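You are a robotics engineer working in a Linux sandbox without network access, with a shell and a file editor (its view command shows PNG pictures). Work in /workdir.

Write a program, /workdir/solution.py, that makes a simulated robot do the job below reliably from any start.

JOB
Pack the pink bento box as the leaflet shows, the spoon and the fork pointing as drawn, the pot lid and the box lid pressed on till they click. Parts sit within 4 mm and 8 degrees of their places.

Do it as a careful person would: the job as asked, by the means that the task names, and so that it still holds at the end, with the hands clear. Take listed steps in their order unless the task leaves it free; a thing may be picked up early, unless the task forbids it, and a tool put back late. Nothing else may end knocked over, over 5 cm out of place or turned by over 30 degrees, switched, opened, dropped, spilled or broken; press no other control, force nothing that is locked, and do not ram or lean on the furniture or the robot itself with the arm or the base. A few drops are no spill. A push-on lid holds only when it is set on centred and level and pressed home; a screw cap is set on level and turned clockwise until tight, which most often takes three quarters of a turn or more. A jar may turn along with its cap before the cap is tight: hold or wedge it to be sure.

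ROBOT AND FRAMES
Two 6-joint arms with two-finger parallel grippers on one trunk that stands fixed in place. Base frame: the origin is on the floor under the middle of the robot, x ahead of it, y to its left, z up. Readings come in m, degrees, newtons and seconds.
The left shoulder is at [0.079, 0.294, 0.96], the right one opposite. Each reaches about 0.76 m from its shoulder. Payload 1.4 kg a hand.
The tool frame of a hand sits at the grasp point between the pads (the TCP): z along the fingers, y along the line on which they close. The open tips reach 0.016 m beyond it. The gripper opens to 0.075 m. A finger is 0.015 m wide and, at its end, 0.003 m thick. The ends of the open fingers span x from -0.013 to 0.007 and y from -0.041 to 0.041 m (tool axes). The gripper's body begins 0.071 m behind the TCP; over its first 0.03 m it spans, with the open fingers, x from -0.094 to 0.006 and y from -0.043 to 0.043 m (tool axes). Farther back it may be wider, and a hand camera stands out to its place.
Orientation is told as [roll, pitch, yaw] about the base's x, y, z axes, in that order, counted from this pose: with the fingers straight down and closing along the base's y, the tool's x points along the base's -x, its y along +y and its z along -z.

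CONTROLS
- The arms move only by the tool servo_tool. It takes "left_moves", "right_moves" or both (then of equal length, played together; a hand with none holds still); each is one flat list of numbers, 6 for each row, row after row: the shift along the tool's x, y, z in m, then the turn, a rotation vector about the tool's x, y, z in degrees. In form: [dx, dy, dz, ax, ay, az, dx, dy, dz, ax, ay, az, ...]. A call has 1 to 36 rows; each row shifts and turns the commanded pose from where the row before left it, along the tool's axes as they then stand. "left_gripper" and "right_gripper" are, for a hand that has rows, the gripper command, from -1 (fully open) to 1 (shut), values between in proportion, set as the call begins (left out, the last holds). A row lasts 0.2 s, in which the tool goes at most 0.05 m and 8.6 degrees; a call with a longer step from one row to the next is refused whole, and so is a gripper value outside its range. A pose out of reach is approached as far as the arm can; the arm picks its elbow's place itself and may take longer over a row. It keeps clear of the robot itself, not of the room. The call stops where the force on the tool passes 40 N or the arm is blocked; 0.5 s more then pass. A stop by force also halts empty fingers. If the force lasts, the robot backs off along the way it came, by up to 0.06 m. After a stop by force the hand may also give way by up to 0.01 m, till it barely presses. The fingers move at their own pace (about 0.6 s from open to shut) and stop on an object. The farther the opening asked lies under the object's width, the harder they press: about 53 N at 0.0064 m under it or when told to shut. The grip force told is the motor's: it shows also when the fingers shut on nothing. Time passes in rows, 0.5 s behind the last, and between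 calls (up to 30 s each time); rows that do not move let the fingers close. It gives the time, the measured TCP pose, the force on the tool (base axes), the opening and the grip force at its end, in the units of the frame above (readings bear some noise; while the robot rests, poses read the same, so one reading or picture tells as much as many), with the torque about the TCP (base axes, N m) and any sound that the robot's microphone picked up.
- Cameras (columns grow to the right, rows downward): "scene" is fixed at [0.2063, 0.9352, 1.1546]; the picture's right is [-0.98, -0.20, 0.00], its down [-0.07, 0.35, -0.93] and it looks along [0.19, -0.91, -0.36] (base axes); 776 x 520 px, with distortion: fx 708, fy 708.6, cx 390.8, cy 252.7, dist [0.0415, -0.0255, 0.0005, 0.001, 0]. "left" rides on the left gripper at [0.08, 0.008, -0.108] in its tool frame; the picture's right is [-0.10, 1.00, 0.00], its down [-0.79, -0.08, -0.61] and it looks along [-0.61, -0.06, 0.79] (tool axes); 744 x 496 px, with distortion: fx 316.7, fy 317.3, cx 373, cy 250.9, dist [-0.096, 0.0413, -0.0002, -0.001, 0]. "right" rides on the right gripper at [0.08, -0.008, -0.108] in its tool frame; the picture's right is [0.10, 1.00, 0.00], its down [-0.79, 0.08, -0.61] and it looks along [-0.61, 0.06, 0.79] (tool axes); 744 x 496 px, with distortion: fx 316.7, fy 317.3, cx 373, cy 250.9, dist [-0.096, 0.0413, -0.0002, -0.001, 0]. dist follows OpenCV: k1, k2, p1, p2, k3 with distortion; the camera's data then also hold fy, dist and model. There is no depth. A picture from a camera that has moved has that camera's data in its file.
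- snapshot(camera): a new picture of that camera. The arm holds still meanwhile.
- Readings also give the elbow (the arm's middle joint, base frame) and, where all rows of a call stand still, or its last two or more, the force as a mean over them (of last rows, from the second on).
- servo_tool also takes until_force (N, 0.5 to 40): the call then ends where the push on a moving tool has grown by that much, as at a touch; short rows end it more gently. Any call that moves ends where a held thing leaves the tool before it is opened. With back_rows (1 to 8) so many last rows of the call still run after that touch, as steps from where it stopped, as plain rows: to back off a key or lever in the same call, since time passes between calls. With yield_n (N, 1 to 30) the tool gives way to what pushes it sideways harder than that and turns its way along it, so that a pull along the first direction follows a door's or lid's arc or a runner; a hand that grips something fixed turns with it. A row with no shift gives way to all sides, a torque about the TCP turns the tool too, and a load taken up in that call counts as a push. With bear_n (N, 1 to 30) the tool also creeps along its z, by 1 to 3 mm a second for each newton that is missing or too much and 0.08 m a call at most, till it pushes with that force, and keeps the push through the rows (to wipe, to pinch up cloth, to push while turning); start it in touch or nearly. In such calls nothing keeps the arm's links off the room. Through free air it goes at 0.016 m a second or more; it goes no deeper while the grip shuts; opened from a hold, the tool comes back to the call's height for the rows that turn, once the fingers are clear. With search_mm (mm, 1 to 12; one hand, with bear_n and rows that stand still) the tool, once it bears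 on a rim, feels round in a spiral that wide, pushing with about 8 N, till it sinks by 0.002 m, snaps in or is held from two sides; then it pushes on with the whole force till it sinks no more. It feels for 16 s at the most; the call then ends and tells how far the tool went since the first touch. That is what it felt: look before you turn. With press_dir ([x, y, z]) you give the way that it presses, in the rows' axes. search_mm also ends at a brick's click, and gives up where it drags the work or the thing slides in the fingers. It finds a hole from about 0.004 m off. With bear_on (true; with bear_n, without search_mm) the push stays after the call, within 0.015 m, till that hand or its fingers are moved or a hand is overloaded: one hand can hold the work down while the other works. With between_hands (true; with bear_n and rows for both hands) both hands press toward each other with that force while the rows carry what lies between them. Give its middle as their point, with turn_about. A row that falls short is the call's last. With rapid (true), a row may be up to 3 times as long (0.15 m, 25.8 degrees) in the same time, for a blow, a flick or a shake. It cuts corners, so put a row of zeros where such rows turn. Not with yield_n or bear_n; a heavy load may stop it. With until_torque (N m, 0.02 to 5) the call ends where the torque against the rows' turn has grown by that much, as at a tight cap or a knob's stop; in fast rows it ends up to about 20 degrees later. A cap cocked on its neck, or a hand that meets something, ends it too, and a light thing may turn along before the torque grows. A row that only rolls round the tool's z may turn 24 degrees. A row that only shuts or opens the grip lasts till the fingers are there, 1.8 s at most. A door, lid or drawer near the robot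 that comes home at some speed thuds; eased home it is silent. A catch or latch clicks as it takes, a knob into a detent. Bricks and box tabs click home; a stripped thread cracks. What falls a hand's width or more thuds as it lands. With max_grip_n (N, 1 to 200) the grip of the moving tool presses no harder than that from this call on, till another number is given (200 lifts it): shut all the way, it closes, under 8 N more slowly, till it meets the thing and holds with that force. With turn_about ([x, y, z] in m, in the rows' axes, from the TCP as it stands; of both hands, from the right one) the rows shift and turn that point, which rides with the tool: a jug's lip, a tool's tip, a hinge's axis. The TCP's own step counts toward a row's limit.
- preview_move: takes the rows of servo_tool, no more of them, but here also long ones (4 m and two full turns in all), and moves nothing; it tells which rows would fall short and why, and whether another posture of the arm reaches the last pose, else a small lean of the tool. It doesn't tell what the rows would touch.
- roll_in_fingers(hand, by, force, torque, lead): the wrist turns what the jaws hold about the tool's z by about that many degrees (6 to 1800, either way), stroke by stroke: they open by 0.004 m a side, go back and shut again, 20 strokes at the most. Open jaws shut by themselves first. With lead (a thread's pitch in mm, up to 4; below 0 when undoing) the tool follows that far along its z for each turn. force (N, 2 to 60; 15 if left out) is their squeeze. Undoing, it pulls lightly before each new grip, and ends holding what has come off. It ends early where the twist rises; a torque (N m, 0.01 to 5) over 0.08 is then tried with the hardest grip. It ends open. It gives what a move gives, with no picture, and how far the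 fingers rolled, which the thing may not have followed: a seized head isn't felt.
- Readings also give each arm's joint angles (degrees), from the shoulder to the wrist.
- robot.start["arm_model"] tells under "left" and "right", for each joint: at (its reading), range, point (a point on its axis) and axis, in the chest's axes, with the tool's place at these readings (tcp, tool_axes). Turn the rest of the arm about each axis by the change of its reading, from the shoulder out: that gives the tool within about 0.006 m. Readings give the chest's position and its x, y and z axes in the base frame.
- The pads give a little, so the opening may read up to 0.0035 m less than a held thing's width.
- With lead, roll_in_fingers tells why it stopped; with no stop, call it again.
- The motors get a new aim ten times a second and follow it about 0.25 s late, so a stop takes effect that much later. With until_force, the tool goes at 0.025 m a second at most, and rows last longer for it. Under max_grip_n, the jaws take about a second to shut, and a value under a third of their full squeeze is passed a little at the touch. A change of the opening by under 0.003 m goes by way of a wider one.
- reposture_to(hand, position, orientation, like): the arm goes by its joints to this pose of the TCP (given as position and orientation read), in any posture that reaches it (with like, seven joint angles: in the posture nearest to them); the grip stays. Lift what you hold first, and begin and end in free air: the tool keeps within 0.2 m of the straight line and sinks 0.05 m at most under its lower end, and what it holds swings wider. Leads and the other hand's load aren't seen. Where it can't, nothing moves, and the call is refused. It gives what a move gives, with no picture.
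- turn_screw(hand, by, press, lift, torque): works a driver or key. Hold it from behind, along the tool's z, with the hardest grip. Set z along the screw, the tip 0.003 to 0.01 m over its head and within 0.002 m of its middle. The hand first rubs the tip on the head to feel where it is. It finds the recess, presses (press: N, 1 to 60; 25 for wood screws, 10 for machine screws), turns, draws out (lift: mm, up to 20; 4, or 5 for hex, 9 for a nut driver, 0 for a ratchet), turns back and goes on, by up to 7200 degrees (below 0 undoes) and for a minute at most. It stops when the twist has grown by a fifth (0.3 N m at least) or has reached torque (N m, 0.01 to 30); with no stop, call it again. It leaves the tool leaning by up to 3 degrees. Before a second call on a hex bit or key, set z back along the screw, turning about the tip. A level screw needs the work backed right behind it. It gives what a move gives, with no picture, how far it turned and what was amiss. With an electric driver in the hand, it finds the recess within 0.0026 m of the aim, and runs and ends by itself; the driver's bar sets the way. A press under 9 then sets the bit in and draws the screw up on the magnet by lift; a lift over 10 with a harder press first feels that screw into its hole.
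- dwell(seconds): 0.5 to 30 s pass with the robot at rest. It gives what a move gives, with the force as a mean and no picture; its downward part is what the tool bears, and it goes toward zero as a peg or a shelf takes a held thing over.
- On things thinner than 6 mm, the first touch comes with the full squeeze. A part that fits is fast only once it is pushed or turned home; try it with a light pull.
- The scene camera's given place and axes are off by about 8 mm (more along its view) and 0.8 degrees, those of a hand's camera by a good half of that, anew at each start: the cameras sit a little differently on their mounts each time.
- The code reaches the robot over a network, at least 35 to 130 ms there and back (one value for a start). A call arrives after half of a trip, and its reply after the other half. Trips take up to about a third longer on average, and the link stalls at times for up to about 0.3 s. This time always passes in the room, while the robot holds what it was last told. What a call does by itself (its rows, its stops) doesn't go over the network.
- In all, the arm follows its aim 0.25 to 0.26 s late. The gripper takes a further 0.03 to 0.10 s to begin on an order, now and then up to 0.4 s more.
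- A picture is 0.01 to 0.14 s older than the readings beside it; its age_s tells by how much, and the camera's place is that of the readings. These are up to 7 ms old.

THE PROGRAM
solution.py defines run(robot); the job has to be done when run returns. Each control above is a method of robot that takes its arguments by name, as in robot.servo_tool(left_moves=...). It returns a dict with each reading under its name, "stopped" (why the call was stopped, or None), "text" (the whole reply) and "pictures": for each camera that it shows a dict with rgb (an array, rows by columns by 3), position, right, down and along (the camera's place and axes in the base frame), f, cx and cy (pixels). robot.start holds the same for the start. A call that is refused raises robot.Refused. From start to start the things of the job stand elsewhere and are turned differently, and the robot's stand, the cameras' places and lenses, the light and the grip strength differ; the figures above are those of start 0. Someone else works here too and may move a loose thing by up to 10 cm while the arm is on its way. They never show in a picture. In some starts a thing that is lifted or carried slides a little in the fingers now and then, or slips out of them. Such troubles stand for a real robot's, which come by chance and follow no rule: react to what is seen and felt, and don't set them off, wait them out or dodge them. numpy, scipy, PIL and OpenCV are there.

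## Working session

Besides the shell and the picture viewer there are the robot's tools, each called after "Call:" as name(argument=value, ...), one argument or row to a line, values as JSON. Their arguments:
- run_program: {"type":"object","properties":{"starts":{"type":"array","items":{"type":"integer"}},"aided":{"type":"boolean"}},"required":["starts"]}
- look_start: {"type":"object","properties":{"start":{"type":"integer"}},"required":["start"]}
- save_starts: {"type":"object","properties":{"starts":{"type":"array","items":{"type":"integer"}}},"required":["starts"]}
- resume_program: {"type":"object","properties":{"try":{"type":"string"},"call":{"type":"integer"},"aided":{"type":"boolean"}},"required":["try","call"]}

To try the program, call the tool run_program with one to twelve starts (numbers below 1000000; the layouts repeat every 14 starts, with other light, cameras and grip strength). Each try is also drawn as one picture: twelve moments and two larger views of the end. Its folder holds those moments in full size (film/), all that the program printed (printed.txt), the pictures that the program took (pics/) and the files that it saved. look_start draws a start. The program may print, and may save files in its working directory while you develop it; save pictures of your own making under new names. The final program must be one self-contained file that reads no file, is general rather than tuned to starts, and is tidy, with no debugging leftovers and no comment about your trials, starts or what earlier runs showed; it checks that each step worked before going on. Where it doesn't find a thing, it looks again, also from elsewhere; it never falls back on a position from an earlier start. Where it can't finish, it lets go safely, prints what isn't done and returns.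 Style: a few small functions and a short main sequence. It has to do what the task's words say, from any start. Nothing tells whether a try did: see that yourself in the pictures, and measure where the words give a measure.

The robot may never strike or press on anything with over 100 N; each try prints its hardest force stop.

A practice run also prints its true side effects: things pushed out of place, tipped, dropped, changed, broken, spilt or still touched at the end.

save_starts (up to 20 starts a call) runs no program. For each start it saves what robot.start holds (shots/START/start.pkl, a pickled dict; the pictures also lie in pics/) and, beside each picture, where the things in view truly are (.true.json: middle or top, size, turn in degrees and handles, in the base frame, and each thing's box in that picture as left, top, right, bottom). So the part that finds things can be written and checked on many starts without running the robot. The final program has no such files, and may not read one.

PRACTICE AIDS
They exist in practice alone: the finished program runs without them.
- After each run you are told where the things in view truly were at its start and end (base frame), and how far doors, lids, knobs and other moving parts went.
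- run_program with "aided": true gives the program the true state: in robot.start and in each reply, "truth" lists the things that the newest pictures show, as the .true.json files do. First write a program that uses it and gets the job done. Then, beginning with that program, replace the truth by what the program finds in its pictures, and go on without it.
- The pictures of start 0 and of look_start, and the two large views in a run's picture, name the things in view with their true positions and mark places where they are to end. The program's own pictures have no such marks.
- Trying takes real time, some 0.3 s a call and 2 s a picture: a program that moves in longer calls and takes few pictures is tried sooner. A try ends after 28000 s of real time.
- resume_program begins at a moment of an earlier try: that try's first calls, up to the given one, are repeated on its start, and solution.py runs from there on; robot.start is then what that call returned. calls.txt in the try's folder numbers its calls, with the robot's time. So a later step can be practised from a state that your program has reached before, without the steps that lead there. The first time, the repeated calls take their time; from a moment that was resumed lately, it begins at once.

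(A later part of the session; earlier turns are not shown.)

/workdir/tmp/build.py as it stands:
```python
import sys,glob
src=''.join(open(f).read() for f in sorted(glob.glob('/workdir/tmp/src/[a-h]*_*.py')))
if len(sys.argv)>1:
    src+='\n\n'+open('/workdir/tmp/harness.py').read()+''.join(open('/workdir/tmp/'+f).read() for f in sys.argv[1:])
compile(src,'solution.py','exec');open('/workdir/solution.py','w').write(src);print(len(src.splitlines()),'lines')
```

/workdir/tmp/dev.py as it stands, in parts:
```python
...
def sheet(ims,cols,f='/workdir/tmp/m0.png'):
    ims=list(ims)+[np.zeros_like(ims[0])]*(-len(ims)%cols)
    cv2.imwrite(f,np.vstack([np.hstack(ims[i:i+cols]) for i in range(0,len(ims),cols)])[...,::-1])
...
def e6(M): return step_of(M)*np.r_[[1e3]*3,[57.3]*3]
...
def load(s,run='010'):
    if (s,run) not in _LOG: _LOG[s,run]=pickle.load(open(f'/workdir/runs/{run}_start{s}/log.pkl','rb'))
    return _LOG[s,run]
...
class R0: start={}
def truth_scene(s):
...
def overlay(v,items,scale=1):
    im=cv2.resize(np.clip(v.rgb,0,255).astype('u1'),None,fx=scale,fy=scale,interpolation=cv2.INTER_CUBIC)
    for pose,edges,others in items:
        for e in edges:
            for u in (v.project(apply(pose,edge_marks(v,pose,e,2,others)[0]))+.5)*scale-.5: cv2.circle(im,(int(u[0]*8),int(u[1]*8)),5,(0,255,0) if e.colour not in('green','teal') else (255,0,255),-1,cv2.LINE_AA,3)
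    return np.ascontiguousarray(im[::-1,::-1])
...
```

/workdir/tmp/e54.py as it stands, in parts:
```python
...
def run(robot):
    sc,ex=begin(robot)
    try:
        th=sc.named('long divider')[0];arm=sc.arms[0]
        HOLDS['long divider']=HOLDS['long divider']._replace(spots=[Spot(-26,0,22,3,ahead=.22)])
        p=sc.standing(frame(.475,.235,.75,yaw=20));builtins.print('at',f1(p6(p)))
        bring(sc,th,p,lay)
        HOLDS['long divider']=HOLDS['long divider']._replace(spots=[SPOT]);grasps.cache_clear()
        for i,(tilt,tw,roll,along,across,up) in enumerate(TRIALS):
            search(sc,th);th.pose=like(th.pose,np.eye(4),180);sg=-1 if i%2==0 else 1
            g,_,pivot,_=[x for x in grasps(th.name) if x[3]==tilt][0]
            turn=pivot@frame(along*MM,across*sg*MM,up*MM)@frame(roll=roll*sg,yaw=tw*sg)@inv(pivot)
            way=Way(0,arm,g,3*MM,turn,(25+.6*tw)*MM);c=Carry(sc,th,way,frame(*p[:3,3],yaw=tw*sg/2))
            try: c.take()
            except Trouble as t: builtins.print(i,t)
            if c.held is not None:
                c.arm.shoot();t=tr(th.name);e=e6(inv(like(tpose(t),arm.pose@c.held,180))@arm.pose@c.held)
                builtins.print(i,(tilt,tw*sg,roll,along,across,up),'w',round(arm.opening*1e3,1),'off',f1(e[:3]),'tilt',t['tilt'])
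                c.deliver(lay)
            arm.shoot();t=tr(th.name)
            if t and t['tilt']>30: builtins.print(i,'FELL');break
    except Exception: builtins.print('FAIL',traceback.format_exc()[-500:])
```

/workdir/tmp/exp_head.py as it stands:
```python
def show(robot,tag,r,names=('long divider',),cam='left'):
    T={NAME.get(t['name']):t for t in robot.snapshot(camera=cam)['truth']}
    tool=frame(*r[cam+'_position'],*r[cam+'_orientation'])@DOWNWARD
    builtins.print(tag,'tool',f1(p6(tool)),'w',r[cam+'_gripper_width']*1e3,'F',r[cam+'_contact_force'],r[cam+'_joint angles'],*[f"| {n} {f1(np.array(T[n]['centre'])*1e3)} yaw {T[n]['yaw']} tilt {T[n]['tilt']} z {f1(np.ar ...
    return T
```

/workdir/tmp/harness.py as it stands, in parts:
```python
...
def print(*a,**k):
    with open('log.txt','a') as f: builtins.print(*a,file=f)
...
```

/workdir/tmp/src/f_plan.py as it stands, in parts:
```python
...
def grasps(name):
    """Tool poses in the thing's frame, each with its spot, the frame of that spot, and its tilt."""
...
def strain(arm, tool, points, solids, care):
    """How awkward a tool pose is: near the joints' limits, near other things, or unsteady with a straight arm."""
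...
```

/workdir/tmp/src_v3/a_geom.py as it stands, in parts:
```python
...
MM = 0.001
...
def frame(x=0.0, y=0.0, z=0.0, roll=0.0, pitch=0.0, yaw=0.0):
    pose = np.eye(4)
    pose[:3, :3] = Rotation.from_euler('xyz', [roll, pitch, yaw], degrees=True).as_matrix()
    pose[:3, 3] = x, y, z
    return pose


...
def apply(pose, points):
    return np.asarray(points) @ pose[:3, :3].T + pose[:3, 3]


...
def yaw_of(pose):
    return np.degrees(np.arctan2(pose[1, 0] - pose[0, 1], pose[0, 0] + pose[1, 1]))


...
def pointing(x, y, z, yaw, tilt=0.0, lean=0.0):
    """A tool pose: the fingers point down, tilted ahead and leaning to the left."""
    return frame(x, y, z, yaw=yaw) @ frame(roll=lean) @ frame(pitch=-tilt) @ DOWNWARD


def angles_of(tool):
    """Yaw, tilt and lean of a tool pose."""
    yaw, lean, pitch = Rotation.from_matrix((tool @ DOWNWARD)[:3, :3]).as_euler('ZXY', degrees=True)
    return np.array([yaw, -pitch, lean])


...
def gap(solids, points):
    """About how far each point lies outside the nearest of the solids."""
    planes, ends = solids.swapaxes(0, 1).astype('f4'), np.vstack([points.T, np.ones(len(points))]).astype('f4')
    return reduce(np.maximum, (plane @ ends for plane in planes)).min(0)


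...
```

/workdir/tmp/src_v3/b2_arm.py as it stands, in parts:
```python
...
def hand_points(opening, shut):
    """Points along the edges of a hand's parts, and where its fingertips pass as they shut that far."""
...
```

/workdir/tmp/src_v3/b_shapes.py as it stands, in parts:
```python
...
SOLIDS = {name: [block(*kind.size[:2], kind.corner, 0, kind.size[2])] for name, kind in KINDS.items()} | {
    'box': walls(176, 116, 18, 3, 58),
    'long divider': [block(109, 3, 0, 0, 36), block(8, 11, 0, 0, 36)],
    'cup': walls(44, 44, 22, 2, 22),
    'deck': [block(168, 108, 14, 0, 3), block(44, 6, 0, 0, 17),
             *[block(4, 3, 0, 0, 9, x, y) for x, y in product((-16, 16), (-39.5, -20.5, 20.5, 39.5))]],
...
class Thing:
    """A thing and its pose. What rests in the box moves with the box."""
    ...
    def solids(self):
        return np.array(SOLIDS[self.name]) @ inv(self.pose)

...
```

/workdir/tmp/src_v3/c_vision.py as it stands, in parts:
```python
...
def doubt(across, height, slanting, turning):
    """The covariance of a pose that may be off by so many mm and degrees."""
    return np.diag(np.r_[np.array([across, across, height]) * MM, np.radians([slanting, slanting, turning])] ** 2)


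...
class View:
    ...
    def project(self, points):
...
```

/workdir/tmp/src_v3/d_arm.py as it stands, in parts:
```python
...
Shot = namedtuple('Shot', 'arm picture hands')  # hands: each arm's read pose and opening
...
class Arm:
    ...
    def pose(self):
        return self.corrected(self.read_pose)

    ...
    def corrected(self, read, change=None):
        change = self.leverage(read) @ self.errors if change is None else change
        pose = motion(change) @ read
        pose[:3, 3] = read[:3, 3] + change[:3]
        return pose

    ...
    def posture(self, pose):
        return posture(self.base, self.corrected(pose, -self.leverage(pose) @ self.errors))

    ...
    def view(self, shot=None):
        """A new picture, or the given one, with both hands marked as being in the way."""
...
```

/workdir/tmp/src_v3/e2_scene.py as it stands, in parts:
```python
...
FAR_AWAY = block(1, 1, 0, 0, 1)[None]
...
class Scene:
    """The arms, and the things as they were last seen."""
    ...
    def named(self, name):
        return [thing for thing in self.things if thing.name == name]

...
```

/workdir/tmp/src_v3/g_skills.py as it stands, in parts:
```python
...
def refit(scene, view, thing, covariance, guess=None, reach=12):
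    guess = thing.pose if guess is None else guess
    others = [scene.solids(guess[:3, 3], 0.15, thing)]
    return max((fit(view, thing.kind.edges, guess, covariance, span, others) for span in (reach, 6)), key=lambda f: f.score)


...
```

```bash
cd /workdir/tmp; grep "step 0" ../runs/040_start87/log.txt; sed -i 's/frame(.475,.235,.75,yaw=20)/frame(.41,.15,.75,yaw=-20)/; s/yaw=tw\*sg\/2/yaw=-20+tw*sg\/2/' e54.tmpl e54.py e55.py; sed -i 's/sg=-1 if i%%2==0 else 1/sg=1 if i%%2==0 else -1/' e54.tmpl; sed -i 's/sg=-1 if i%2==0 else 1/sg=1 if i%2==0 else -1/' e54.py e55.py; sed -i 's/bring(sc,th,p,lay)/bring(sc,th,p@frame(yaw=-20),lay)/' e54.tmpl e54.py e55.py;  python build.py e54.py; cat e54.py
```

```text
== step 0 long divider call 83 t=147 cpu=57
1675 lines
SPOT,TRIALS=Spot(-26,0,22,3,ahead=.22),[(50, 40, 7, 0, 0, -3), (50, 40, -7, 0, 0, -3), (50, 40, 7, -3, 0, -3), (50, 40, -7, -3, 0, -3), (50, 40, 7, 3, 0, 0), (50, 40, -7, 3, 0, 0), (50, 40, 7, 0, 3, -3), (50, 40, 7, 0, -3, -3), (50, 40, -7, 0, 3, 2), (50, 40, -7, 0, -3, 2), (50, 50, 7, 0, 0, -3), (50, 50, -7, 0, 0, -3), (56, 50, 7, 0, 0, 0), (56, 50, -7, 0, 0, 0)]
def run(robot):
    sc,ex=begin(robot)
    try:
        th=sc.named('long divider')[0];arm=sc.arms[0]
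        HOLDS['long divider']=HOLDS['long divider']._replace(spots=[Spot(-26,0,22,3,ahead=.22)])
        p=sc.standing(frame(.41,.15,.75,yaw=-20));builtins.print('at',f1(p6(p)))
        bring(sc,th,p@frame(yaw=-20),lay)
        HOLDS['long divider']=HOLDS['long divider']._replace(spots=[SPOT]);grasps.cache_clear()
        for i,(tilt,tw,roll,along,across,up) in enumerate(TRIALS):
            search(sc,th);th.pose=like(th.pose,np.eye(4),180);sg=1 if i%2==0 else -1
            g,_,pivot,_=[x for x in grasps(th.name) if x[3]==tilt][0]
            turn=pivot@frame(along*MM,across*sg*MM,up*MM)@frame(roll=roll*sg,yaw=tw*sg)@inv(pivot)
            way=Way(0,arm,g,3*MM,turn,(25+.6*tw)*MM);c=Carry(sc,th,way,frame(*p[:3,3],yaw=-20+tw*sg/2))
            try: c.take()
            except Trouble as t: builtins.print(i,t)
            if c.held is not None:
                c.arm.shoot();t=tr(th.name);e=e6(inv(like(tpose(t),arm.pose@c.held,180))@arm.pose@c.held)
                builtins.print(i,(tilt,tw*sg,roll,along,across,up),'w',round(arm.opening*1e3,1),'off',f1(e[:3]),'tilt',t['tilt'])
                c.deliver(lay)
            arm.shoot();t=tr(th.name)
            if t and t['tilt']>30: builtins.print(i,'FELL');break
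    except Exception: builtins.print('FAIL',traceback.format_exc()[-500:])
```

Call:
resume_program(
  try="040_start87",
  call=83,
  aided=true,
)

```text
start 87: the program ran to its end; ended at 855 s after 359 calls; force stops 0; side effects: none; picture: runs/049_start87/film.png
truly, at the start (base frame, m): pink bento box middle [0.501, -0.09, 0.774], turned 147.0 degrees; long white divider middle [0.669, 0.192, 0.763], turned -99.0 degrees; short teal divider middle [0.586, 0.117, 0.767], turned -90.0 degrees; rice roll middle [0.506, 0.292, 0.763], turned -135.0 degrees; rice roll middle [0.568, 0.394, 0.759], turned 82.0 degrees; rice roll middle [0.506, 0.161, 0.763], turned 174.0 degrees; rice roll middle [0.321, 0.362, 0.759], turned 5.0 degrees; yellow fluted cup middle [0.534, 0.088, 0.76], turned -55.0 degrees; cherry tomato middle [0.341, -0.141, 0.757], turned 115.0 degrees; white sauce pot middle [0.495, 0.371, 0.755], turned -154.0 degrees; cream cutlery deck middle [0.398, -0.317, 0.757], turned -90.0 degrees; blue baby spoon middle [0.398, -0.443, 0.755], turned -180.0 degrees; orange baby fork middle [0.634, -0.481, 0.751], turned -159.0 degrees; green pot lid middle [0.405, 0.364, 0.753], turned -154.0 degrees; teal bento lid middle [0.544, -0.317, 0.762], turned -90.0 degrees; yellow tray middle [0.471, -0.345, 0.751], turned -90.0 degrees
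truly, at the end (base frame, m): pink bento box middle [0.415, -0.055, 0.774], turned -180.0 degrees; long white divider middle [0.675, 0.181, 0.75], turned -44.0 degrees; short teal divider middle [0.586, 0.117, 0.767], turned -90.0 degrees; rice roll middle [0.506, 0.292, 0.763], turned -135.0 degrees; rice roll middle [0.568, 0.394, 0.759], turned 82.0 degrees; rice roll middle [0.506, 0.161, 0.763], turned 174.0 degrees; rice roll middle [0.321, 0.362, 0.759], turned 5.0 degrees; yellow fluted cup middle [0.534, 0.088, 0.76], turned -55.0 degrees; cherry tomato middle [0.419, 0.249, 0.761], turned -146.0 degrees; white sauce pot middle [0.495, 0.371, 0.755], turned -154.0 degrees; cream cutlery deck middle [0.398, -0.317, 0.757], turned -90.0 degrees; blue baby spoon middle [0.398, -0.443, 0.755], turned -180.0 degrees; orange baby fork middle [0.634, -0.481, 0.751], turned -159.0 degrees; green pot lid middle [0.405, 0.364, 0.753], turned -154.0 degrees; teal bento lid middle [0.544, -0.317, 0.762], turned -90.0 degrees; blue tray middle [0.471, 0.185, 0.752], turned -90.0 degrees
at [410.0 150.0 749.0 -20.0 -180.0 0.0]
FAIL Traceback (most recent call last):
  File "solution.py", line 1660, in run
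    bring(sc,th,p@frame(yaw=-20),lay)
    ~~~~~^^^^^^^^^^^^^^^^^^^^^^^^^^^^
  File "solution.py", line 1431, in bring
    raise Trouble(f'the {thing.name} could not be brought to its place')
<run_path>.Trouble: the long divider could not be brought to its place
```

```bash
cd /workdir/tmp; python build.py e55.py
```

```text
1675 lines
```

Call:
resume_program(
  try="040_start87",
  call=83,
  aided=true,
)

```text
start 87: the program ran to its end; ended at 334 s after 96 calls; force stops 0; side effects: none; picture: runs/050_start87/film.png
truly, at the start (base frame, m): pink bento box middle [0.501, -0.09, 0.774], turned 147.0 degrees; long white divider middle [0.669, 0.192, 0.763], turned -99.0 degrees; short teal divider middle [0.586, 0.117, 0.767], turned -90.0 degrees; rice roll middle [0.506, 0.292, 0.763], turned -135.0 degrees; rice roll middle [0.568, 0.394, 0.759], turned 82.0 degrees; rice roll middle [0.506, 0.161, 0.763], turned 174.0 degrees; rice roll middle [0.321, 0.362, 0.759], turned 5.0 degrees; yellow fluted cup middle [0.534, 0.088, 0.76], turned -55.0 degrees; cherry tomato middle [0.341, -0.141, 0.757], turned 115.0 degrees; white sauce pot middle [0.495, 0.371, 0.755], turned -154.0 degrees; cream cutlery deck middle [0.398, -0.317, 0.757], turned -90.0 degrees; blue baby spoon middle [0.398, -0.443, 0.755], turned -180.0 degrees; orange baby fork middle [0.634, -0.481, 0.751], turned -159.0 degrees; green pot lid middle [0.405, 0.364, 0.753], turned -154.0 degrees; teal bento lid middle [0.544, -0.317, 0.762], turned -90.0 degrees; yellow tray middle [0.471, -0.345, 0.751], turned -90.0 degrees
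truly, at the end (base frame, m): pink bento box middle [0.415, -0.055, 0.774], turned -180.0 degrees; long white divider middle [0.677, 0.188, 0.75], turned -80.0 degrees; short teal divider middle [0.586, 0.117, 0.767], turned -90.0 degrees; rice roll middle [0.506, 0.292, 0.763], turned -135.0 degrees; rice roll middle [0.568, 0.394, 0.759], turned 82.0 degrees; rice roll middle [0.506, 0.161, 0.763], turned 174.0 degrees; rice roll middle [0.321, 0.362, 0.759], turned 5.0 degrees; yellow fluted cup middle [0.534, 0.088, 0.76], turned -55.0 degrees; cherry tomato middle [0.419, 0.249, 0.761], turned -146.0 degrees; white sauce pot middle [0.495, 0.371, 0.755], turned -154.0 degrees; cream cutlery deck middle [0.398, -0.317, 0.757], turned -90.0 degrees; blue baby spoon middle [0.398, -0.443, 0.755], turned -180.0 degrees; orange baby fork middle [0.634, -0.481, 0.751], turned -159.0 degrees; green pot lid middle [0.405, 0.364, 0.753], turned -154.0 degrees; teal bento lid middle [0.544, -0.317, 0.762], turned -90.0 degrees; blue tray middle [0.471, 0.185, 0.752], turned -90.0 degrees
at [410.0 150.0 749.0 -20.0 -180.0 0.0]
FAIL Traceback (most recent call last):
  File "solution.py", line 1660, in run
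    bring(sc,th,p@frame(yaw=-20),lay)
    ~~~~~^^^^^^^^^^^^^^^^^^^^^^^^^^^^
  File "solution.py", line 1431, in bring
    raise Trouble(f'the {thing.name} could not be brought to its place')
<run_path>.Trouble: the long divider could not be brought to its place
```

```bash
cd /workdir/runs; cut -c1-170 049_start87/log.txt | head -22; echo; cut -c1-170 050_start87/log.txt | head -22; ls 049_start87 050_start87; ls 050_start87/pics | head -20
```

```text
resumed /workdir/runs/040_start87/cp_83.pkl 147.2 147.2
  plan long divider left 10.8 [669. 218. 782. -58.  53.   7.] b39 -> 2.1 [388. 168. 786. -40.  53.   0.] b136 
   [86] fit long divider 0.94/0.96 moved [-2.4 -4.1 -1.9 0.2 -0.2 0.0] true [-3.7 -2.6 -1.9 0.2 -0.2 0.6] tilt 0
   [88] fit long divider 0.87/0.77 moved [-1.7 -0.3 -2.2 0.1 -0.0 -0.4] true [-5.3 -3.0 -4.0 0.3 -0.2 0.2] tilt 0
   [92] fit long divider 0.63/0.89 moved [0.1 -0.2 0.2 0.9 0.1 -0.2] true [-5.2 -3.2 -3.8 1.2 -0.1 0.0] tilt 0
Trying again: the long divider was not gripped.
   [99] fit long divider 0.10/1.00 moved [12.2 -4.4 0.3 0.0 -0.0 -1.5] true [9.7 -13.8 0.3 -0.0 -0.0 -56.5] tilt 90
   [99] fit long divider 0.38/0.91 moved [-2.4 4.8 0.5 0.0 0.1 -3.4] true [4.0 16.4 0.5 0.0 0.1 -1.4] tilt 90
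   [99] fit long divider 0.23/0.93 moved [-5.2 -1.8 1.3 0.3 -0.2 -15.6] true [40.2 11.1 1.3 0.3 -0.2 -7.6] tilt 90
   [99] fit long divider 0.30/1.00 moved [2.8 16.5 -1.1 0.0 -0.1 -20.2] true [-35.2 16.0 -1.1 0.1 -0.1 -0.2] tilt 90
   [101] fit long divider 0.12/1.00 moved [9.2 -4.5 0.3 0.0 0.1 1.9] true [8.0 -11.4 0.3 0.0 0.0 -53.1] tilt 90
   [101] fit long divider 0.32/0.89 moved [4.5 2.3 -0.2 0.1 0.0 -4.5] true [18.9 11.0 -0.2 0.1 0.0 -8.5] tilt 90
   [101] fit long divider 0.25/0.93 moved [-14.6 1.0 1.5 0.0 0.1 5.6] true [39.0 10.8 1.5 0.0 0.1 -10.4] tilt 90
   [101] fit long divider 0.25/1.00 moved [11.6 -3.2 -0.6 0.0 0.1 4.3] true [-13.9 11.1 -0.6 0.0 0.1 -11.7] tilt 90
  plan long divider left 1.4 [637. 194. 784. -46.  40.   0.] b40 -> 0.8 [388. 169. 788. -40.  40.   0.] b126 
   [142] fit long divider 0.53/0.76 moved [4.3 3.8 10.4 1.6 -0.2 -0.0] true [11.2 21.1 10.4 1.6 -0.2 -1.5] tilt 90
   [142] fit long divider 0.53/0.70 moved [6.1 5.8 10.5 1.7 -0.1 -3.6] true [22.9 20.8 10.5 1.7 -0.1 -1.6] tilt 90
   [142] fit long divider 0.39/0.89 moved [1.0 1.2 9.7 1.4 -0.3 8.3] true [-17.6 21.7 9.7 1.4 -0.4 -1.7] tilt 90
   [142] fit long divider 0.67/0.45 moved [8.5 2.1 10.8 1.7 0.3 -9.7] true [63.7 20.0 10.8 1.7 0.4 -1.7] tilt 90
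   [144] fit long divider 0.01/0.96 moved [-0.0 1.0 -0.0 -0.0 0.0 0.7] true [11.2 22.2 10.5 1.6 -0.2 -0.8] tilt 90
   [144] fit long divider 0.33/1.00 moved [-3.1 1.0 1.0 0.9 -0.1 5.2] true [5.4 12.3 11.4 0.9 -0.1 1.2] tilt 90
   [144] fit long divider 0.08/0.56 moved [5.3 2.2 -0.9 -0.1 -0.1 9.6] true [69.8 7.9 9.6 -0.0 -0.1 17.6] tilt 90

resumed /workdir/runs/040_start87/cp_83.pkl 147.2 147.2
  plan long divider left 10.8 [669. 218. 782. -58.  53.   7.] b39 -> 2.1 [388. 168. 786. -40.  53.   0.] b136 
   [86] fit long divider 0.92/0.90 moved [-2.1 -3.6 -2.0 0.2 -0.2 0.3] true [-3.3 -2.1 -2.0 0.2 -0.2 0.8] tilt 0
   [88] fit long divider 0.86/0.79 moved [-2.4 -0.3 -1.7 0.1 0.1 -0.7] true [-5.8 -2.5 -3.6 0.4 -0.2 0.2] tilt 0
   [92] fit long divider 0.62/0.90 moved [2.2 -0.8 0.1 0.6 -0.0 -0.0] true [-3.5 -3.2 -3.5 1.0 -0.2 0.2] tilt 0
Trying again: the long divider was not gripped.
   [99] fit long divider 0.45/1.00 moved [-2.9 7.8 -3.9 -0.4 0.1 12.3] true [0.7 13.5 -3.9 -0.3 0.2 -6.5] tilt 90
   [99] fit long divider 0.53/1.00 moved [-6.6 1.7 -1.5 -0.4 0.0 -2.6] true [1.8 18.5 -1.5 -0.4 0.0 -0.6] tilt 90
   [99] fit long divider 0.29/1.00 moved [6.3 -3.3 -0.1 -0.0 0.2 8.5] true [-22.0 16.0 -0.1 -0.0 0.2 4.5] tilt 90
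   [99] fit long divider 0.36/0.77 moved [2.8 1.0 -1.1 -0.2 -0.1 -1.8] true [48.2 18.9 -1.1 -0.2 -0.1 0.2] tilt 90
  plan long divider left 9.0 [660. 214. 783. -47.  45.   0.] b35 -> 1.2 [388. 169. 787. -40.  45.   0.] b130 
   [101] fit long divider 0.38/1.00 moved [-3.0 -2.5 0.0 0.0 0.0 6.0] true [-2.5 11.4 0.0 0.0 0.0 -0.6] tilt 90
   [101] fit long divider 0.07/0.53 moved [-4.8 -3.6 1.3 0.0 -0.0 -3.2] true [46.0 37.1 1.3 0.0 -0.0 -13.2] tilt 90
   [101] fit long divider 0.04/0.66 moved [-2.1 -0.3 1.2 0.0 -0.0 -4.0] true [9.9 46.8 1.2 0.0 -0.0 -14.0] tilt 90
   [101] fit long divider 0.12/0.64 moved [-0.8 2.6 0.2 0.0 -0.0 0.5] true [-107.6 -72.0 0.2 0.0 -0.0 56.5] tilt 90
   [103] fit long divider 0.45/0.77 moved [16.8 8.3 13.9 2.0 -0.7 6.7] true [18.3 19.9 13.9 1.9 -0.8 0.2] tilt 90
   [103] fit long divider 0.60/0.54 moved [9.9 13.0 14.3 1.9 0.4 3.0] true [56.5 19.8 14.3 1.9 0.3 -1.0] tilt 90
   [103] fit long divider 0.45/0.76 moved [10.4 10.4 14.1 1.9 -0.6 4.1] true [20.4 20.0 14.1 1.8 -0.7 0.1] tilt 90
   [103] fit long divider 0.09/1.00 moved [2.4 -6.6 0.6 0.1 0.2 10.2] true [-25.5 16.8 0.6 0.1 0.1 -11.8] tilt 90
Trying again: the long divider is not where it was.
   [107] fit long divider 0.48/1.00 moved [-15.7 -5.7 -3.0 -0.5 -0.3 -5.1] true [2.7 14.1 -3.0 -0.5 -0.3 -4.9] tilt 90
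   [107] fit long divider 0.48/1.00 moved [-1.1 1.3 -1.3 -0.2 -0.1 -2.9] true [3.6 18.1 -1.3 -0.2 -0.1 -0.9] tilt 90
049_start87:
calls.txt
film
film.png
log.txt
pics
printed.txt
solution.py

050_start87:
calls.txt
film
film.png
log.txt
pics
printed.txt
solution.py
107_left.json
107_left.png
109_left.json
109_left.png
113_left.json
113_left.png
122_left.json
122_left.png
124_left.json
124_left.png
127_left.json
127_left.png
131_left.json
131_left.png
134_left.json
134_left.png
136_left.json
136_left.png
141_left.json
141_left.png
```

```bash
cd /workdir/tmp; sed -n 84,100p ../runs/050_start87/calls.txt; cat > e50.py <<'E'
def run(robot):
    r=robot.dwell(seconds=.5);show(robot,'now',r)
    for w in (38,34,30,26,22,18,14,10,6,0):
        r=robot.servo_tool(left_moves=[0]*6,left_gripper=1-2*w/75,max_grip_n=40);show(robot,f'w{w}',r)
E
python build.py exp_head.py e50.py
```

```text
84 153.0 s servo_tool
85 158.3 s servo_tool
86 158.4 s snapshot
87 161.3 s servo_tool
88 161.5 s snapshot
89 162.7 s servo_tool
90 163.7 s servo_tool
91 164.8 s servo_tool
92 164.9 s snapshot
93 166.3 s servo_tool
94 167.3 s servo_tool
95 169.9 s servo_tool
96 171.2 s servo_tool
97 172.4 s servo_tool
98 176.6 s servo_tool
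99 176.7 s snapshot
100 183.5 s servo_tool
1661 lines
```

Call:
resume_program(
  try="050_start87",
  call=94,
  aided=true,
)

```text
start 87: the program ran to its end; ended at 180 s after 22 calls; force stops 0; side effects: none; picture: runs/051_start87/film.png
truly, at the start (base frame, m): pink bento box middle [0.501, -0.09, 0.774], turned 147.0 degrees; long white divider middle [0.669, 0.192, 0.763], turned -99.0 degrees; short teal divider middle [0.586, 0.117, 0.767], turned -90.0 degrees; rice roll middle [0.506, 0.292, 0.763], turned -135.0 degrees; rice roll middle [0.568, 0.394, 0.759], turned 82.0 degrees; rice roll middle [0.506, 0.161, 0.763], turned 174.0 degrees; rice roll middle [0.321, 0.362, 0.759], turned 5.0 degrees; yellow fluted cup middle [0.534, 0.088, 0.76], turned -55.0 degrees; cherry tomato middle [0.341, -0.141, 0.757], turned 115.0 degrees; white sauce pot middle [0.495, 0.371, 0.755], turned -154.0 degrees; cream cutlery deck middle [0.398, -0.317, 0.757], turned -90.0 degrees; blue baby spoon middle [0.398, -0.443, 0.755], turned -180.0 degrees; orange baby fork middle [0.634, -0.481, 0.751], turned -159.0 degrees; green pot lid middle [0.405, 0.364, 0.753], turned -154.0 degrees; teal bento lid middle [0.544, -0.317, 0.762], turned -90.0 degrees; yellow tray middle [0.471, -0.345, 0.751], turned -90.0 degrees
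truly, at the end (base frame, m): pink bento box middle [0.415, -0.055, 0.774], turned -180.0 degrees; long white divider middle [0.67, 0.174, 0.75], turned -49.0 degrees; short teal divider middle [0.586, 0.117, 0.767], turned -90.0 degrees; rice roll middle [0.506, 0.292, 0.763], turned -135.0 degrees; rice roll middle [0.568, 0.394, 0.759], turned 82.0 degrees; rice roll middle [0.506, 0.161, 0.763], turned 174.0 degrees; rice roll middle [0.321, 0.362, 0.759], turned 5.0 degrees; yellow fluted cup middle [0.534, 0.088, 0.76], turned -55.0 degrees; cherry tomato middle [0.419, 0.249, 0.761], turned -146.0 degrees; white sauce pot middle [0.495, 0.371, 0.755], turned -154.0 degrees; cream cutlery deck middle [0.398, -0.317, 0.757], turned -90.0 degrees; blue baby spoon middle [0.398, -0.443, 0.755], turned -180.0 degrees; orange baby fork middle [0.634, -0.481, 0.751], turned -159.0 degrees; green pot lid middle [0.405, 0.364, 0.753], turned -154.0 degrees; teal bento lid middle [0.544, -0.317, 0.762], turned -90.0 degrees; blue tray middle [0.471, 0.185, 0.752], turned -90.0 degrees
now tool [680.5 211.3 774.8 -57.6 50.1 4.4] w 49.0 F [0.7, 0.5, 1.2] [1.1, 72.2, 0.0, 46.7, 25.1, 52.2, -45.8] | long divider [669.0 192.0 763.0] yaw -99.0 tilt 2 z [745.0 781.0]
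w38 tool [680.8 210.9 774.9 -57.6 50.0 4.4] w 37.699999999999996 F [-1.8, -0.7, 0.6] [1.1, 72.4, 0.0, 46.4, 25.3, 52.3, -45.9] | long divider [670.0 174.0 750.0] yaw -49.0 tilt 90 z [745.0 756.0]
w34 tool [680.6 211.4 774.6 -57.5 50.1 4.4] w 33.300000000000004 F [-0.3, -0.6, 0.3] [1.1, 72.2, 0.0, 46.8, 24.9, 52.3, -45.8] | long divider [670.0 174.0 750.0] yaw -49.0 tilt 90 z [745.0 756.0]
w30 tool [679.7 211.9 772.2 -57.5 49.9 3.9] w 29.6 F [-3.3, 0.2, 0.1] [1.0, 72.6, 0.0, 46.3, 25.6, 52.3, -45.8] | long divider [670.0 174.0 750.0] yaw -49.0 tilt 90 z [745.0 756.0]
w26 tool [679.5 211.9 772.5 -57.5 49.9 4.1] w 25.6 F [-0.6, 0.2, 1.0] [1.0, 72.4, 0.0, 46.6, 25.4, 52.3, -45.9] | long divider [670.0 174.0 750.0] yaw -49.0 tilt 90 z [745.0 756.0]
w22 tool [679.6 212.0 772.2 -57.4 49.9 3.9] w 21.7 F [-1.7, 0.0, 1.4] [1.0, 72.6, 0.0, 46.3, 25.6, 52.3, -45.7] | long divider [670.0 174.0 750.0] yaw -49.0 tilt 90 z [745.0 756.0]
w18 tool [679.6 212.0 772.2 -57.4 49.9 3.9] w 17.6 F [-2.1, -1.0, 1.2] [1.0, 72.6, 0.0, 46.3, 25.6, 52.3, -45.7] | long divider [670.0 174.0 750.0] yaw -49.0 tilt 90 z [745.0 756.0]
w14 tool [679.6 212.1 772.2 -57.4 49.9 3.9] w 13.299999999999999 F [-1.9, -0.5, 0.9] [1.0, 72.6, 0.0, 46.3, 25.6, 52.3, -45.7] | long divider [670.0 174.0 750.0] yaw -49.0 tilt 90 z [745.0 756.0]
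w10 tool [679.6 212.0 772.2 -57.4 49.9 3.9] w 9.6 F [-3.0, -0.3, 0.6] [1.0, 72.6, 0.0, 46.3, 25.6, 52.3, -45.7] | long divider [670.0 174.0 750.0] yaw -49.0 tilt 90 z [745.0 756.0]
w6 tool [679.4 211.9 772.2 -57.4 49.9 3.9] w 6.2 F [-0.1, -0.5, -0.6] [1.0, 72.5, 0.0, 46.5, 25.4, 52.3, -45.7] | long divider [670.0 174.0 750.0] yaw -49.0 tilt 90 z [745.0 756.0]
w0 tool [679.6 212.2 772.1 -57.4 49.9 3.9] w 0.0 F [-2.0, -0.3, 0.6] [1.0, 72.6, 0.0, 46.4, 25.5, 52.3, -45.7] | long divider [670.0 174.0 750.0] yaw -49.0 tilt 90 z [745.0 756.0]
```

```bash
cd /workdir/tmp; ls ../runs/051_start87/pics | head -4; ls ../runs/051_start87/film; python - <<'E'
import cv2,glob,numpy as np
P=sorted(glob.glob('/workdir/runs/051_start87/pics/*.png'))[:2]
a=[cv2.resize(cv2.imread(p)[::-1,::-1][100:400,220:520],None,fx=2.4,fy=2.4,interpolation=cv2.INTER_CUBIC) for p in P]
F=sorted(glob.glob('/workdir/runs/051_start87/film/*.png'));f=cv2.imread(F[0]);print(f.shape)
b=cv2.resize(f[250:490,0:240],(720,720),interpolation=cv2.INTER_CUBIC)
cv2.imwrite('m0.png',(np.hstack(a+[b])/255.)**.7*255)
E
```

```text
119_left.json
119_left.png
121_left.json
121_left.png
00_146s.png
01_146s.png
02_158s.png
03_158s.png
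04_158s.png
05_167s.png
06_167s.png
07_176s.png
08_176s.png
09_176s.png
10_180s.png
11_180s.png
(400, 640, 3)[ WARN:0@0.212] global loadsave.cpp:1063 imwrite_ Unsupported depth image for selected encoder is fallbacked to CV_8U.
```

View /workdir/tmp/m0.png

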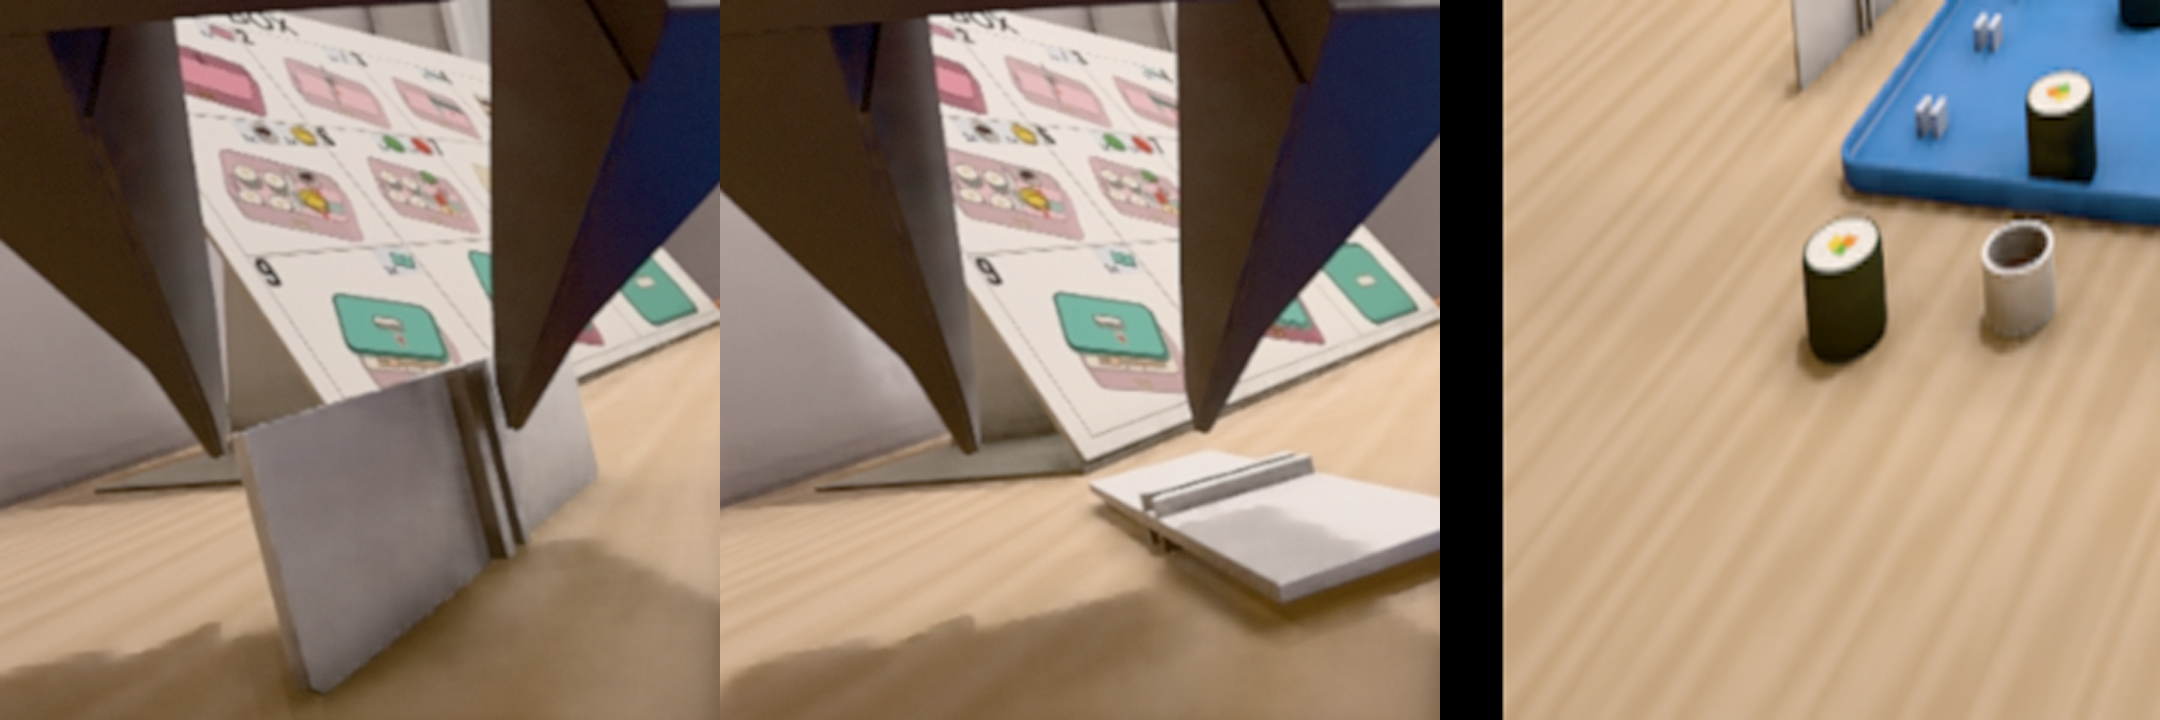

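```bash
cd /workdir/tmp; export OMP_NUM_THREADS=1 OPENBLAS_NUM_THREADS=1; cat ../runs/051_start87/pics/119_left.json | head -c 600; echo; cat > q51.py <<'E'
from dev import *
import json
d=pickle.load(open('/workdir/runs/040_start87/cp_83.pkl','rb'));sc=Scene(R0)
for a,(m,e,g) in zip(sc.arms,d['arms']): a.mount,a.errors,a.gains=m,e,g
sc.things=[Thing(n,p) for n,p in d['things']];a=sc.arms[0];a.state.update(d['read'])
pic=json.load(open('/workdir/runs/051_start87/pics/119_left.json'));pic['rgb']=cv2.imread('/workdir/runs/051_start87/pics/119_left.png')[...,::-1]
read=pointing(.6805,.2113,.7748,-57.6,50.1,4.4)
shot=Shot(a,pic,{a:(read,.049),a.other:(a.other.read_pose,.075)});v=a.view(shot);th=sc.named('long divider')[0]
g=frame(.669,.192,.745,yaw=-99)@frame(-.0035,-.0032,-.0035)
f=refit(sc,v,th,doubt(6,3,2,4),g);print(f.score,e6(inv(g)@f.pose))
tool=a.corrected(read);T=inv(f.pose)@tool;print('tool in divider',T[:3,3]*1e3,angles_of(T))
S=np.array(SOLIDS['long divider'])
for w in (49,44,38,32):
    P=apply(T,hand_points(w*MM,w*MM));G=gap(S,P);s=hand_points(w*MM,w*MM)[:,1]>0
    print(w,'B',G[s].min()*1e3,P[s][G[s].argmin()]*1e3,'A',G[~s].min()*1e3,P[~s][G[~s].argmin()]*1e3)
im=overlay(v,[(f.pose,th.kind.edges,[FAR_AWAY])],3)[::-1,::-1].copy()
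for u in (v.project(apply(tool,hand_points(.049,.049)[:300]))+.5)*3-.5: cv2.circle(im,(int(u[0]),int(u[1])),2,(255,0,0),-1)
sheet([np.ascontiguousarray(im[::-1,::-1][300:1200,660:1560])],1)
E
python q51.py
```

```text
{"position": [0.6142, 0.3284, 0.7828], "right": [0.8667, 0.4758, 0.1499], "down": [-0.1102, -0.1106, 0.9877], "along": [0.4865, -0.8726, -0.0435], "f": 316.7, "cx": 373.0, "cy": 250.9, "fy": 317.3, "dist": [-0.096, 0.0413, -0.0002, -0.001, 0], "model": "radial", "age_s": 0.126}
0.6849474600279218 [ 6.2   6.12 -0.14 -3.41  0.29  0.29]
tool in divider [-26.42  -0.16  41.43] [40.22 55.33  9.9 ]
49 B 10.137357 [-51.9    9.79  46.14] A 1.9962844 [ 1.04 -7.5  32.63]
44 B 9.707742 [-50.31   7.91  45.71] A 0.115817875 [-0.55 -5.62 33.06]
38 B 8.253815 [-44.56   9.75  41.45] A -1.5397577 [-2.46 -3.36 33.58]
32 B 5.9972544 [-42.65   7.5   40.93] A -1.2216836 [-2.78 -2.98 33.66]
```

View /workdir/tmp/m0.png

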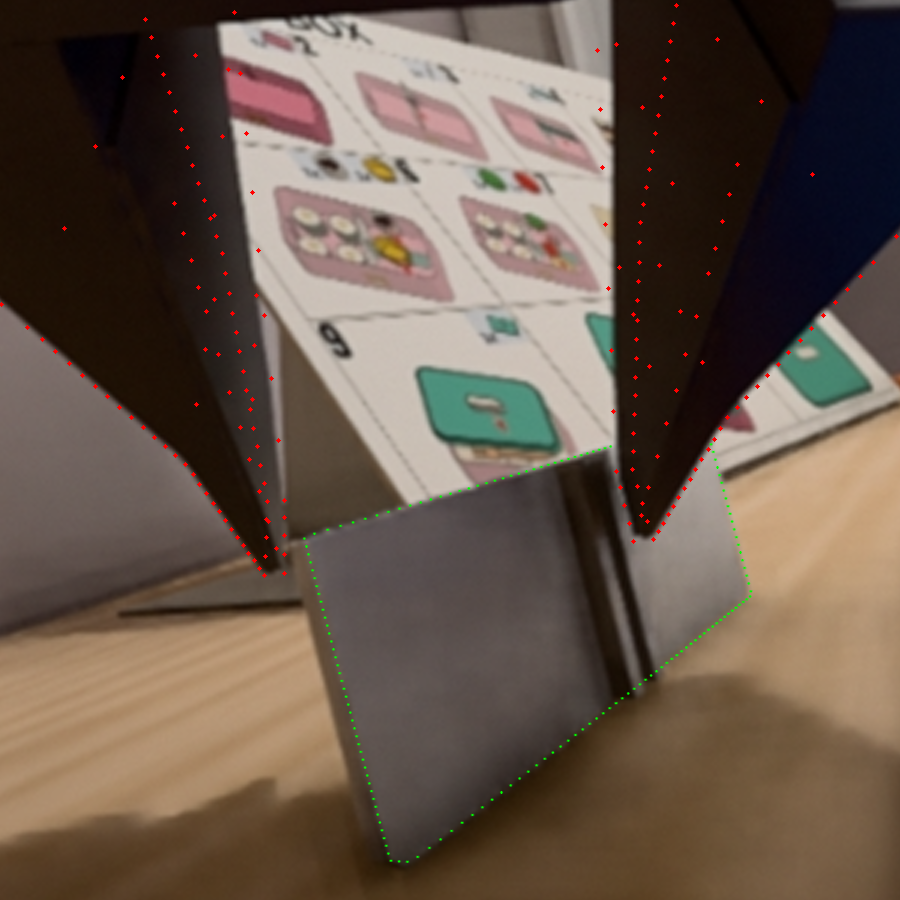

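```bash
cd /workdir/tmp; export OMP_NUM_THREADS=1 OPENBLAS_NUM_THREADS=1; cp src_v3/f_plan.py src/f_plan.py; cat > q52.py <<'E'
from dev import *
for s in range(14):
    sc=truth_scene(s);th=sc.named('long divider')[0];sol=sc.solids(th.pose[:3,3],.2,th);out=[]
    for tw in (0,10,20):
        for lean in (0,7,14,21,28,35,42):
            best=(np.inf,)
            for (g,sp,pv,tilt),a,sy,sr in product(grasps(th.name),sc.arms,{tw,-tw},{lean,-lean}):
                if a.name=='right' and th.pose[1,3]>.15: continue
                tool=th.pose@pv@frame(roll=sr,yaw=sy)@inv(pv)@g
                c=((tilt-18)/25)**2+strain(a,tool,hand_points((25+.6*tw)*MM,3*MM),sol,.2)
                best=min(best,(c,tilt,a.posture(tool).bend,sy,sr))
            if best[0]<2.5 or lean==42: out.append(f'tw{tw} l{lean}: '+' '.join(f'{x:.1f}' for x in best[:3]));break
    print(s,(th.pose[:2,3]*1e3).round(),round(yaw_of(th.pose)),' | '.join(out),flush=True)
E
python q52.py
```

```text
0 [444. 418.] -107 tw0 l0: 0.0 20.0 94.1 | tw10 l0: 0.0 20.0 96.1 | tw20 l0: 0.0 20.0 97.9
1 [690. 357.] 66 tw0 l14: 2.1 45.0 36.4 | tw10 l14: 1.3 40.0 42.9 | tw20 l7: 1.6 40.0 37.4
2 [683. 183.] -6 tw0 l0: 1.0 35.0 42.8 | tw10 l0: 1.0 35.0 42.7 | tw20 l0: 1.0 35.0 40.6
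3 [669. 192.] -99 tw0 l28: 0.5 15.0 43.3 | tw10 l28: 0.4 20.0 46.1 | tw20 l21: 1.1 35.0 39.0
4 [698. 408.] -83 tw0 l35: 0.5 15.0 43.8 | tw10 l35: 0.4 20.0 46.1 | tw20 l28: 1.1 30.0 37.2
5 [473. 227.] 98 tw0 l0: 0.1 20.0 82.3 | tw10 l0: 0.0 20.0 84.8 | tw20 l0: 0.0 20.0 87.2
6 [520. 375.] -155 tw0 l0: 0.0 20.0 84.3 | tw10 l0: 0.0 20.0 84.9 | tw20 l0: 0.0 20.0 85.0
7 [432.  59.] 56 tw0 l0: 0.1 20.0 66.6 | tw10 l0: 0.1 20.0 69.3 | tw20 l0: 0.1 20.0 71.3
8 [634. 257.] -147 tw0 l0: 0.6 30.0 48.8 | tw10 l0: 0.5 30.0 53.5 | tw20 l0: 0.5 30.0 56.7
9 [453. 201.] 53 tw0 l0: 0.1 20.0 88.7 | tw10 l0: 0.0 20.0 91.1 | tw20 l0: 0.0 20.0 93.2
10 [465. 261.] -48 tw0 l0: 0.0 20.0 96.6 | tw10 l0: 0.0 20.0 98.2 | tw20 l0: 0.0 20.0 99.4
11 [610. 256.] -132 tw0 l0: 0.6 30.0 48.2 | tw10 l0: 0.5 30.0 54.8 | tw20 l0: 0.4 25.0 51.3
12 [679. 216.] 158 tw0 l0: 0.9 35.0 45.7 | tw10 l0: 0.9 35.0 47.6 | tw20 l0: 0.9 35.0 47.6
13 [601. 452.] 152 tw0 l0: 0.6 30.0 50.9 | tw10 l0: 0.5 30.0 56.2 | tw20 l0: 0.4 30.0 60.0
```

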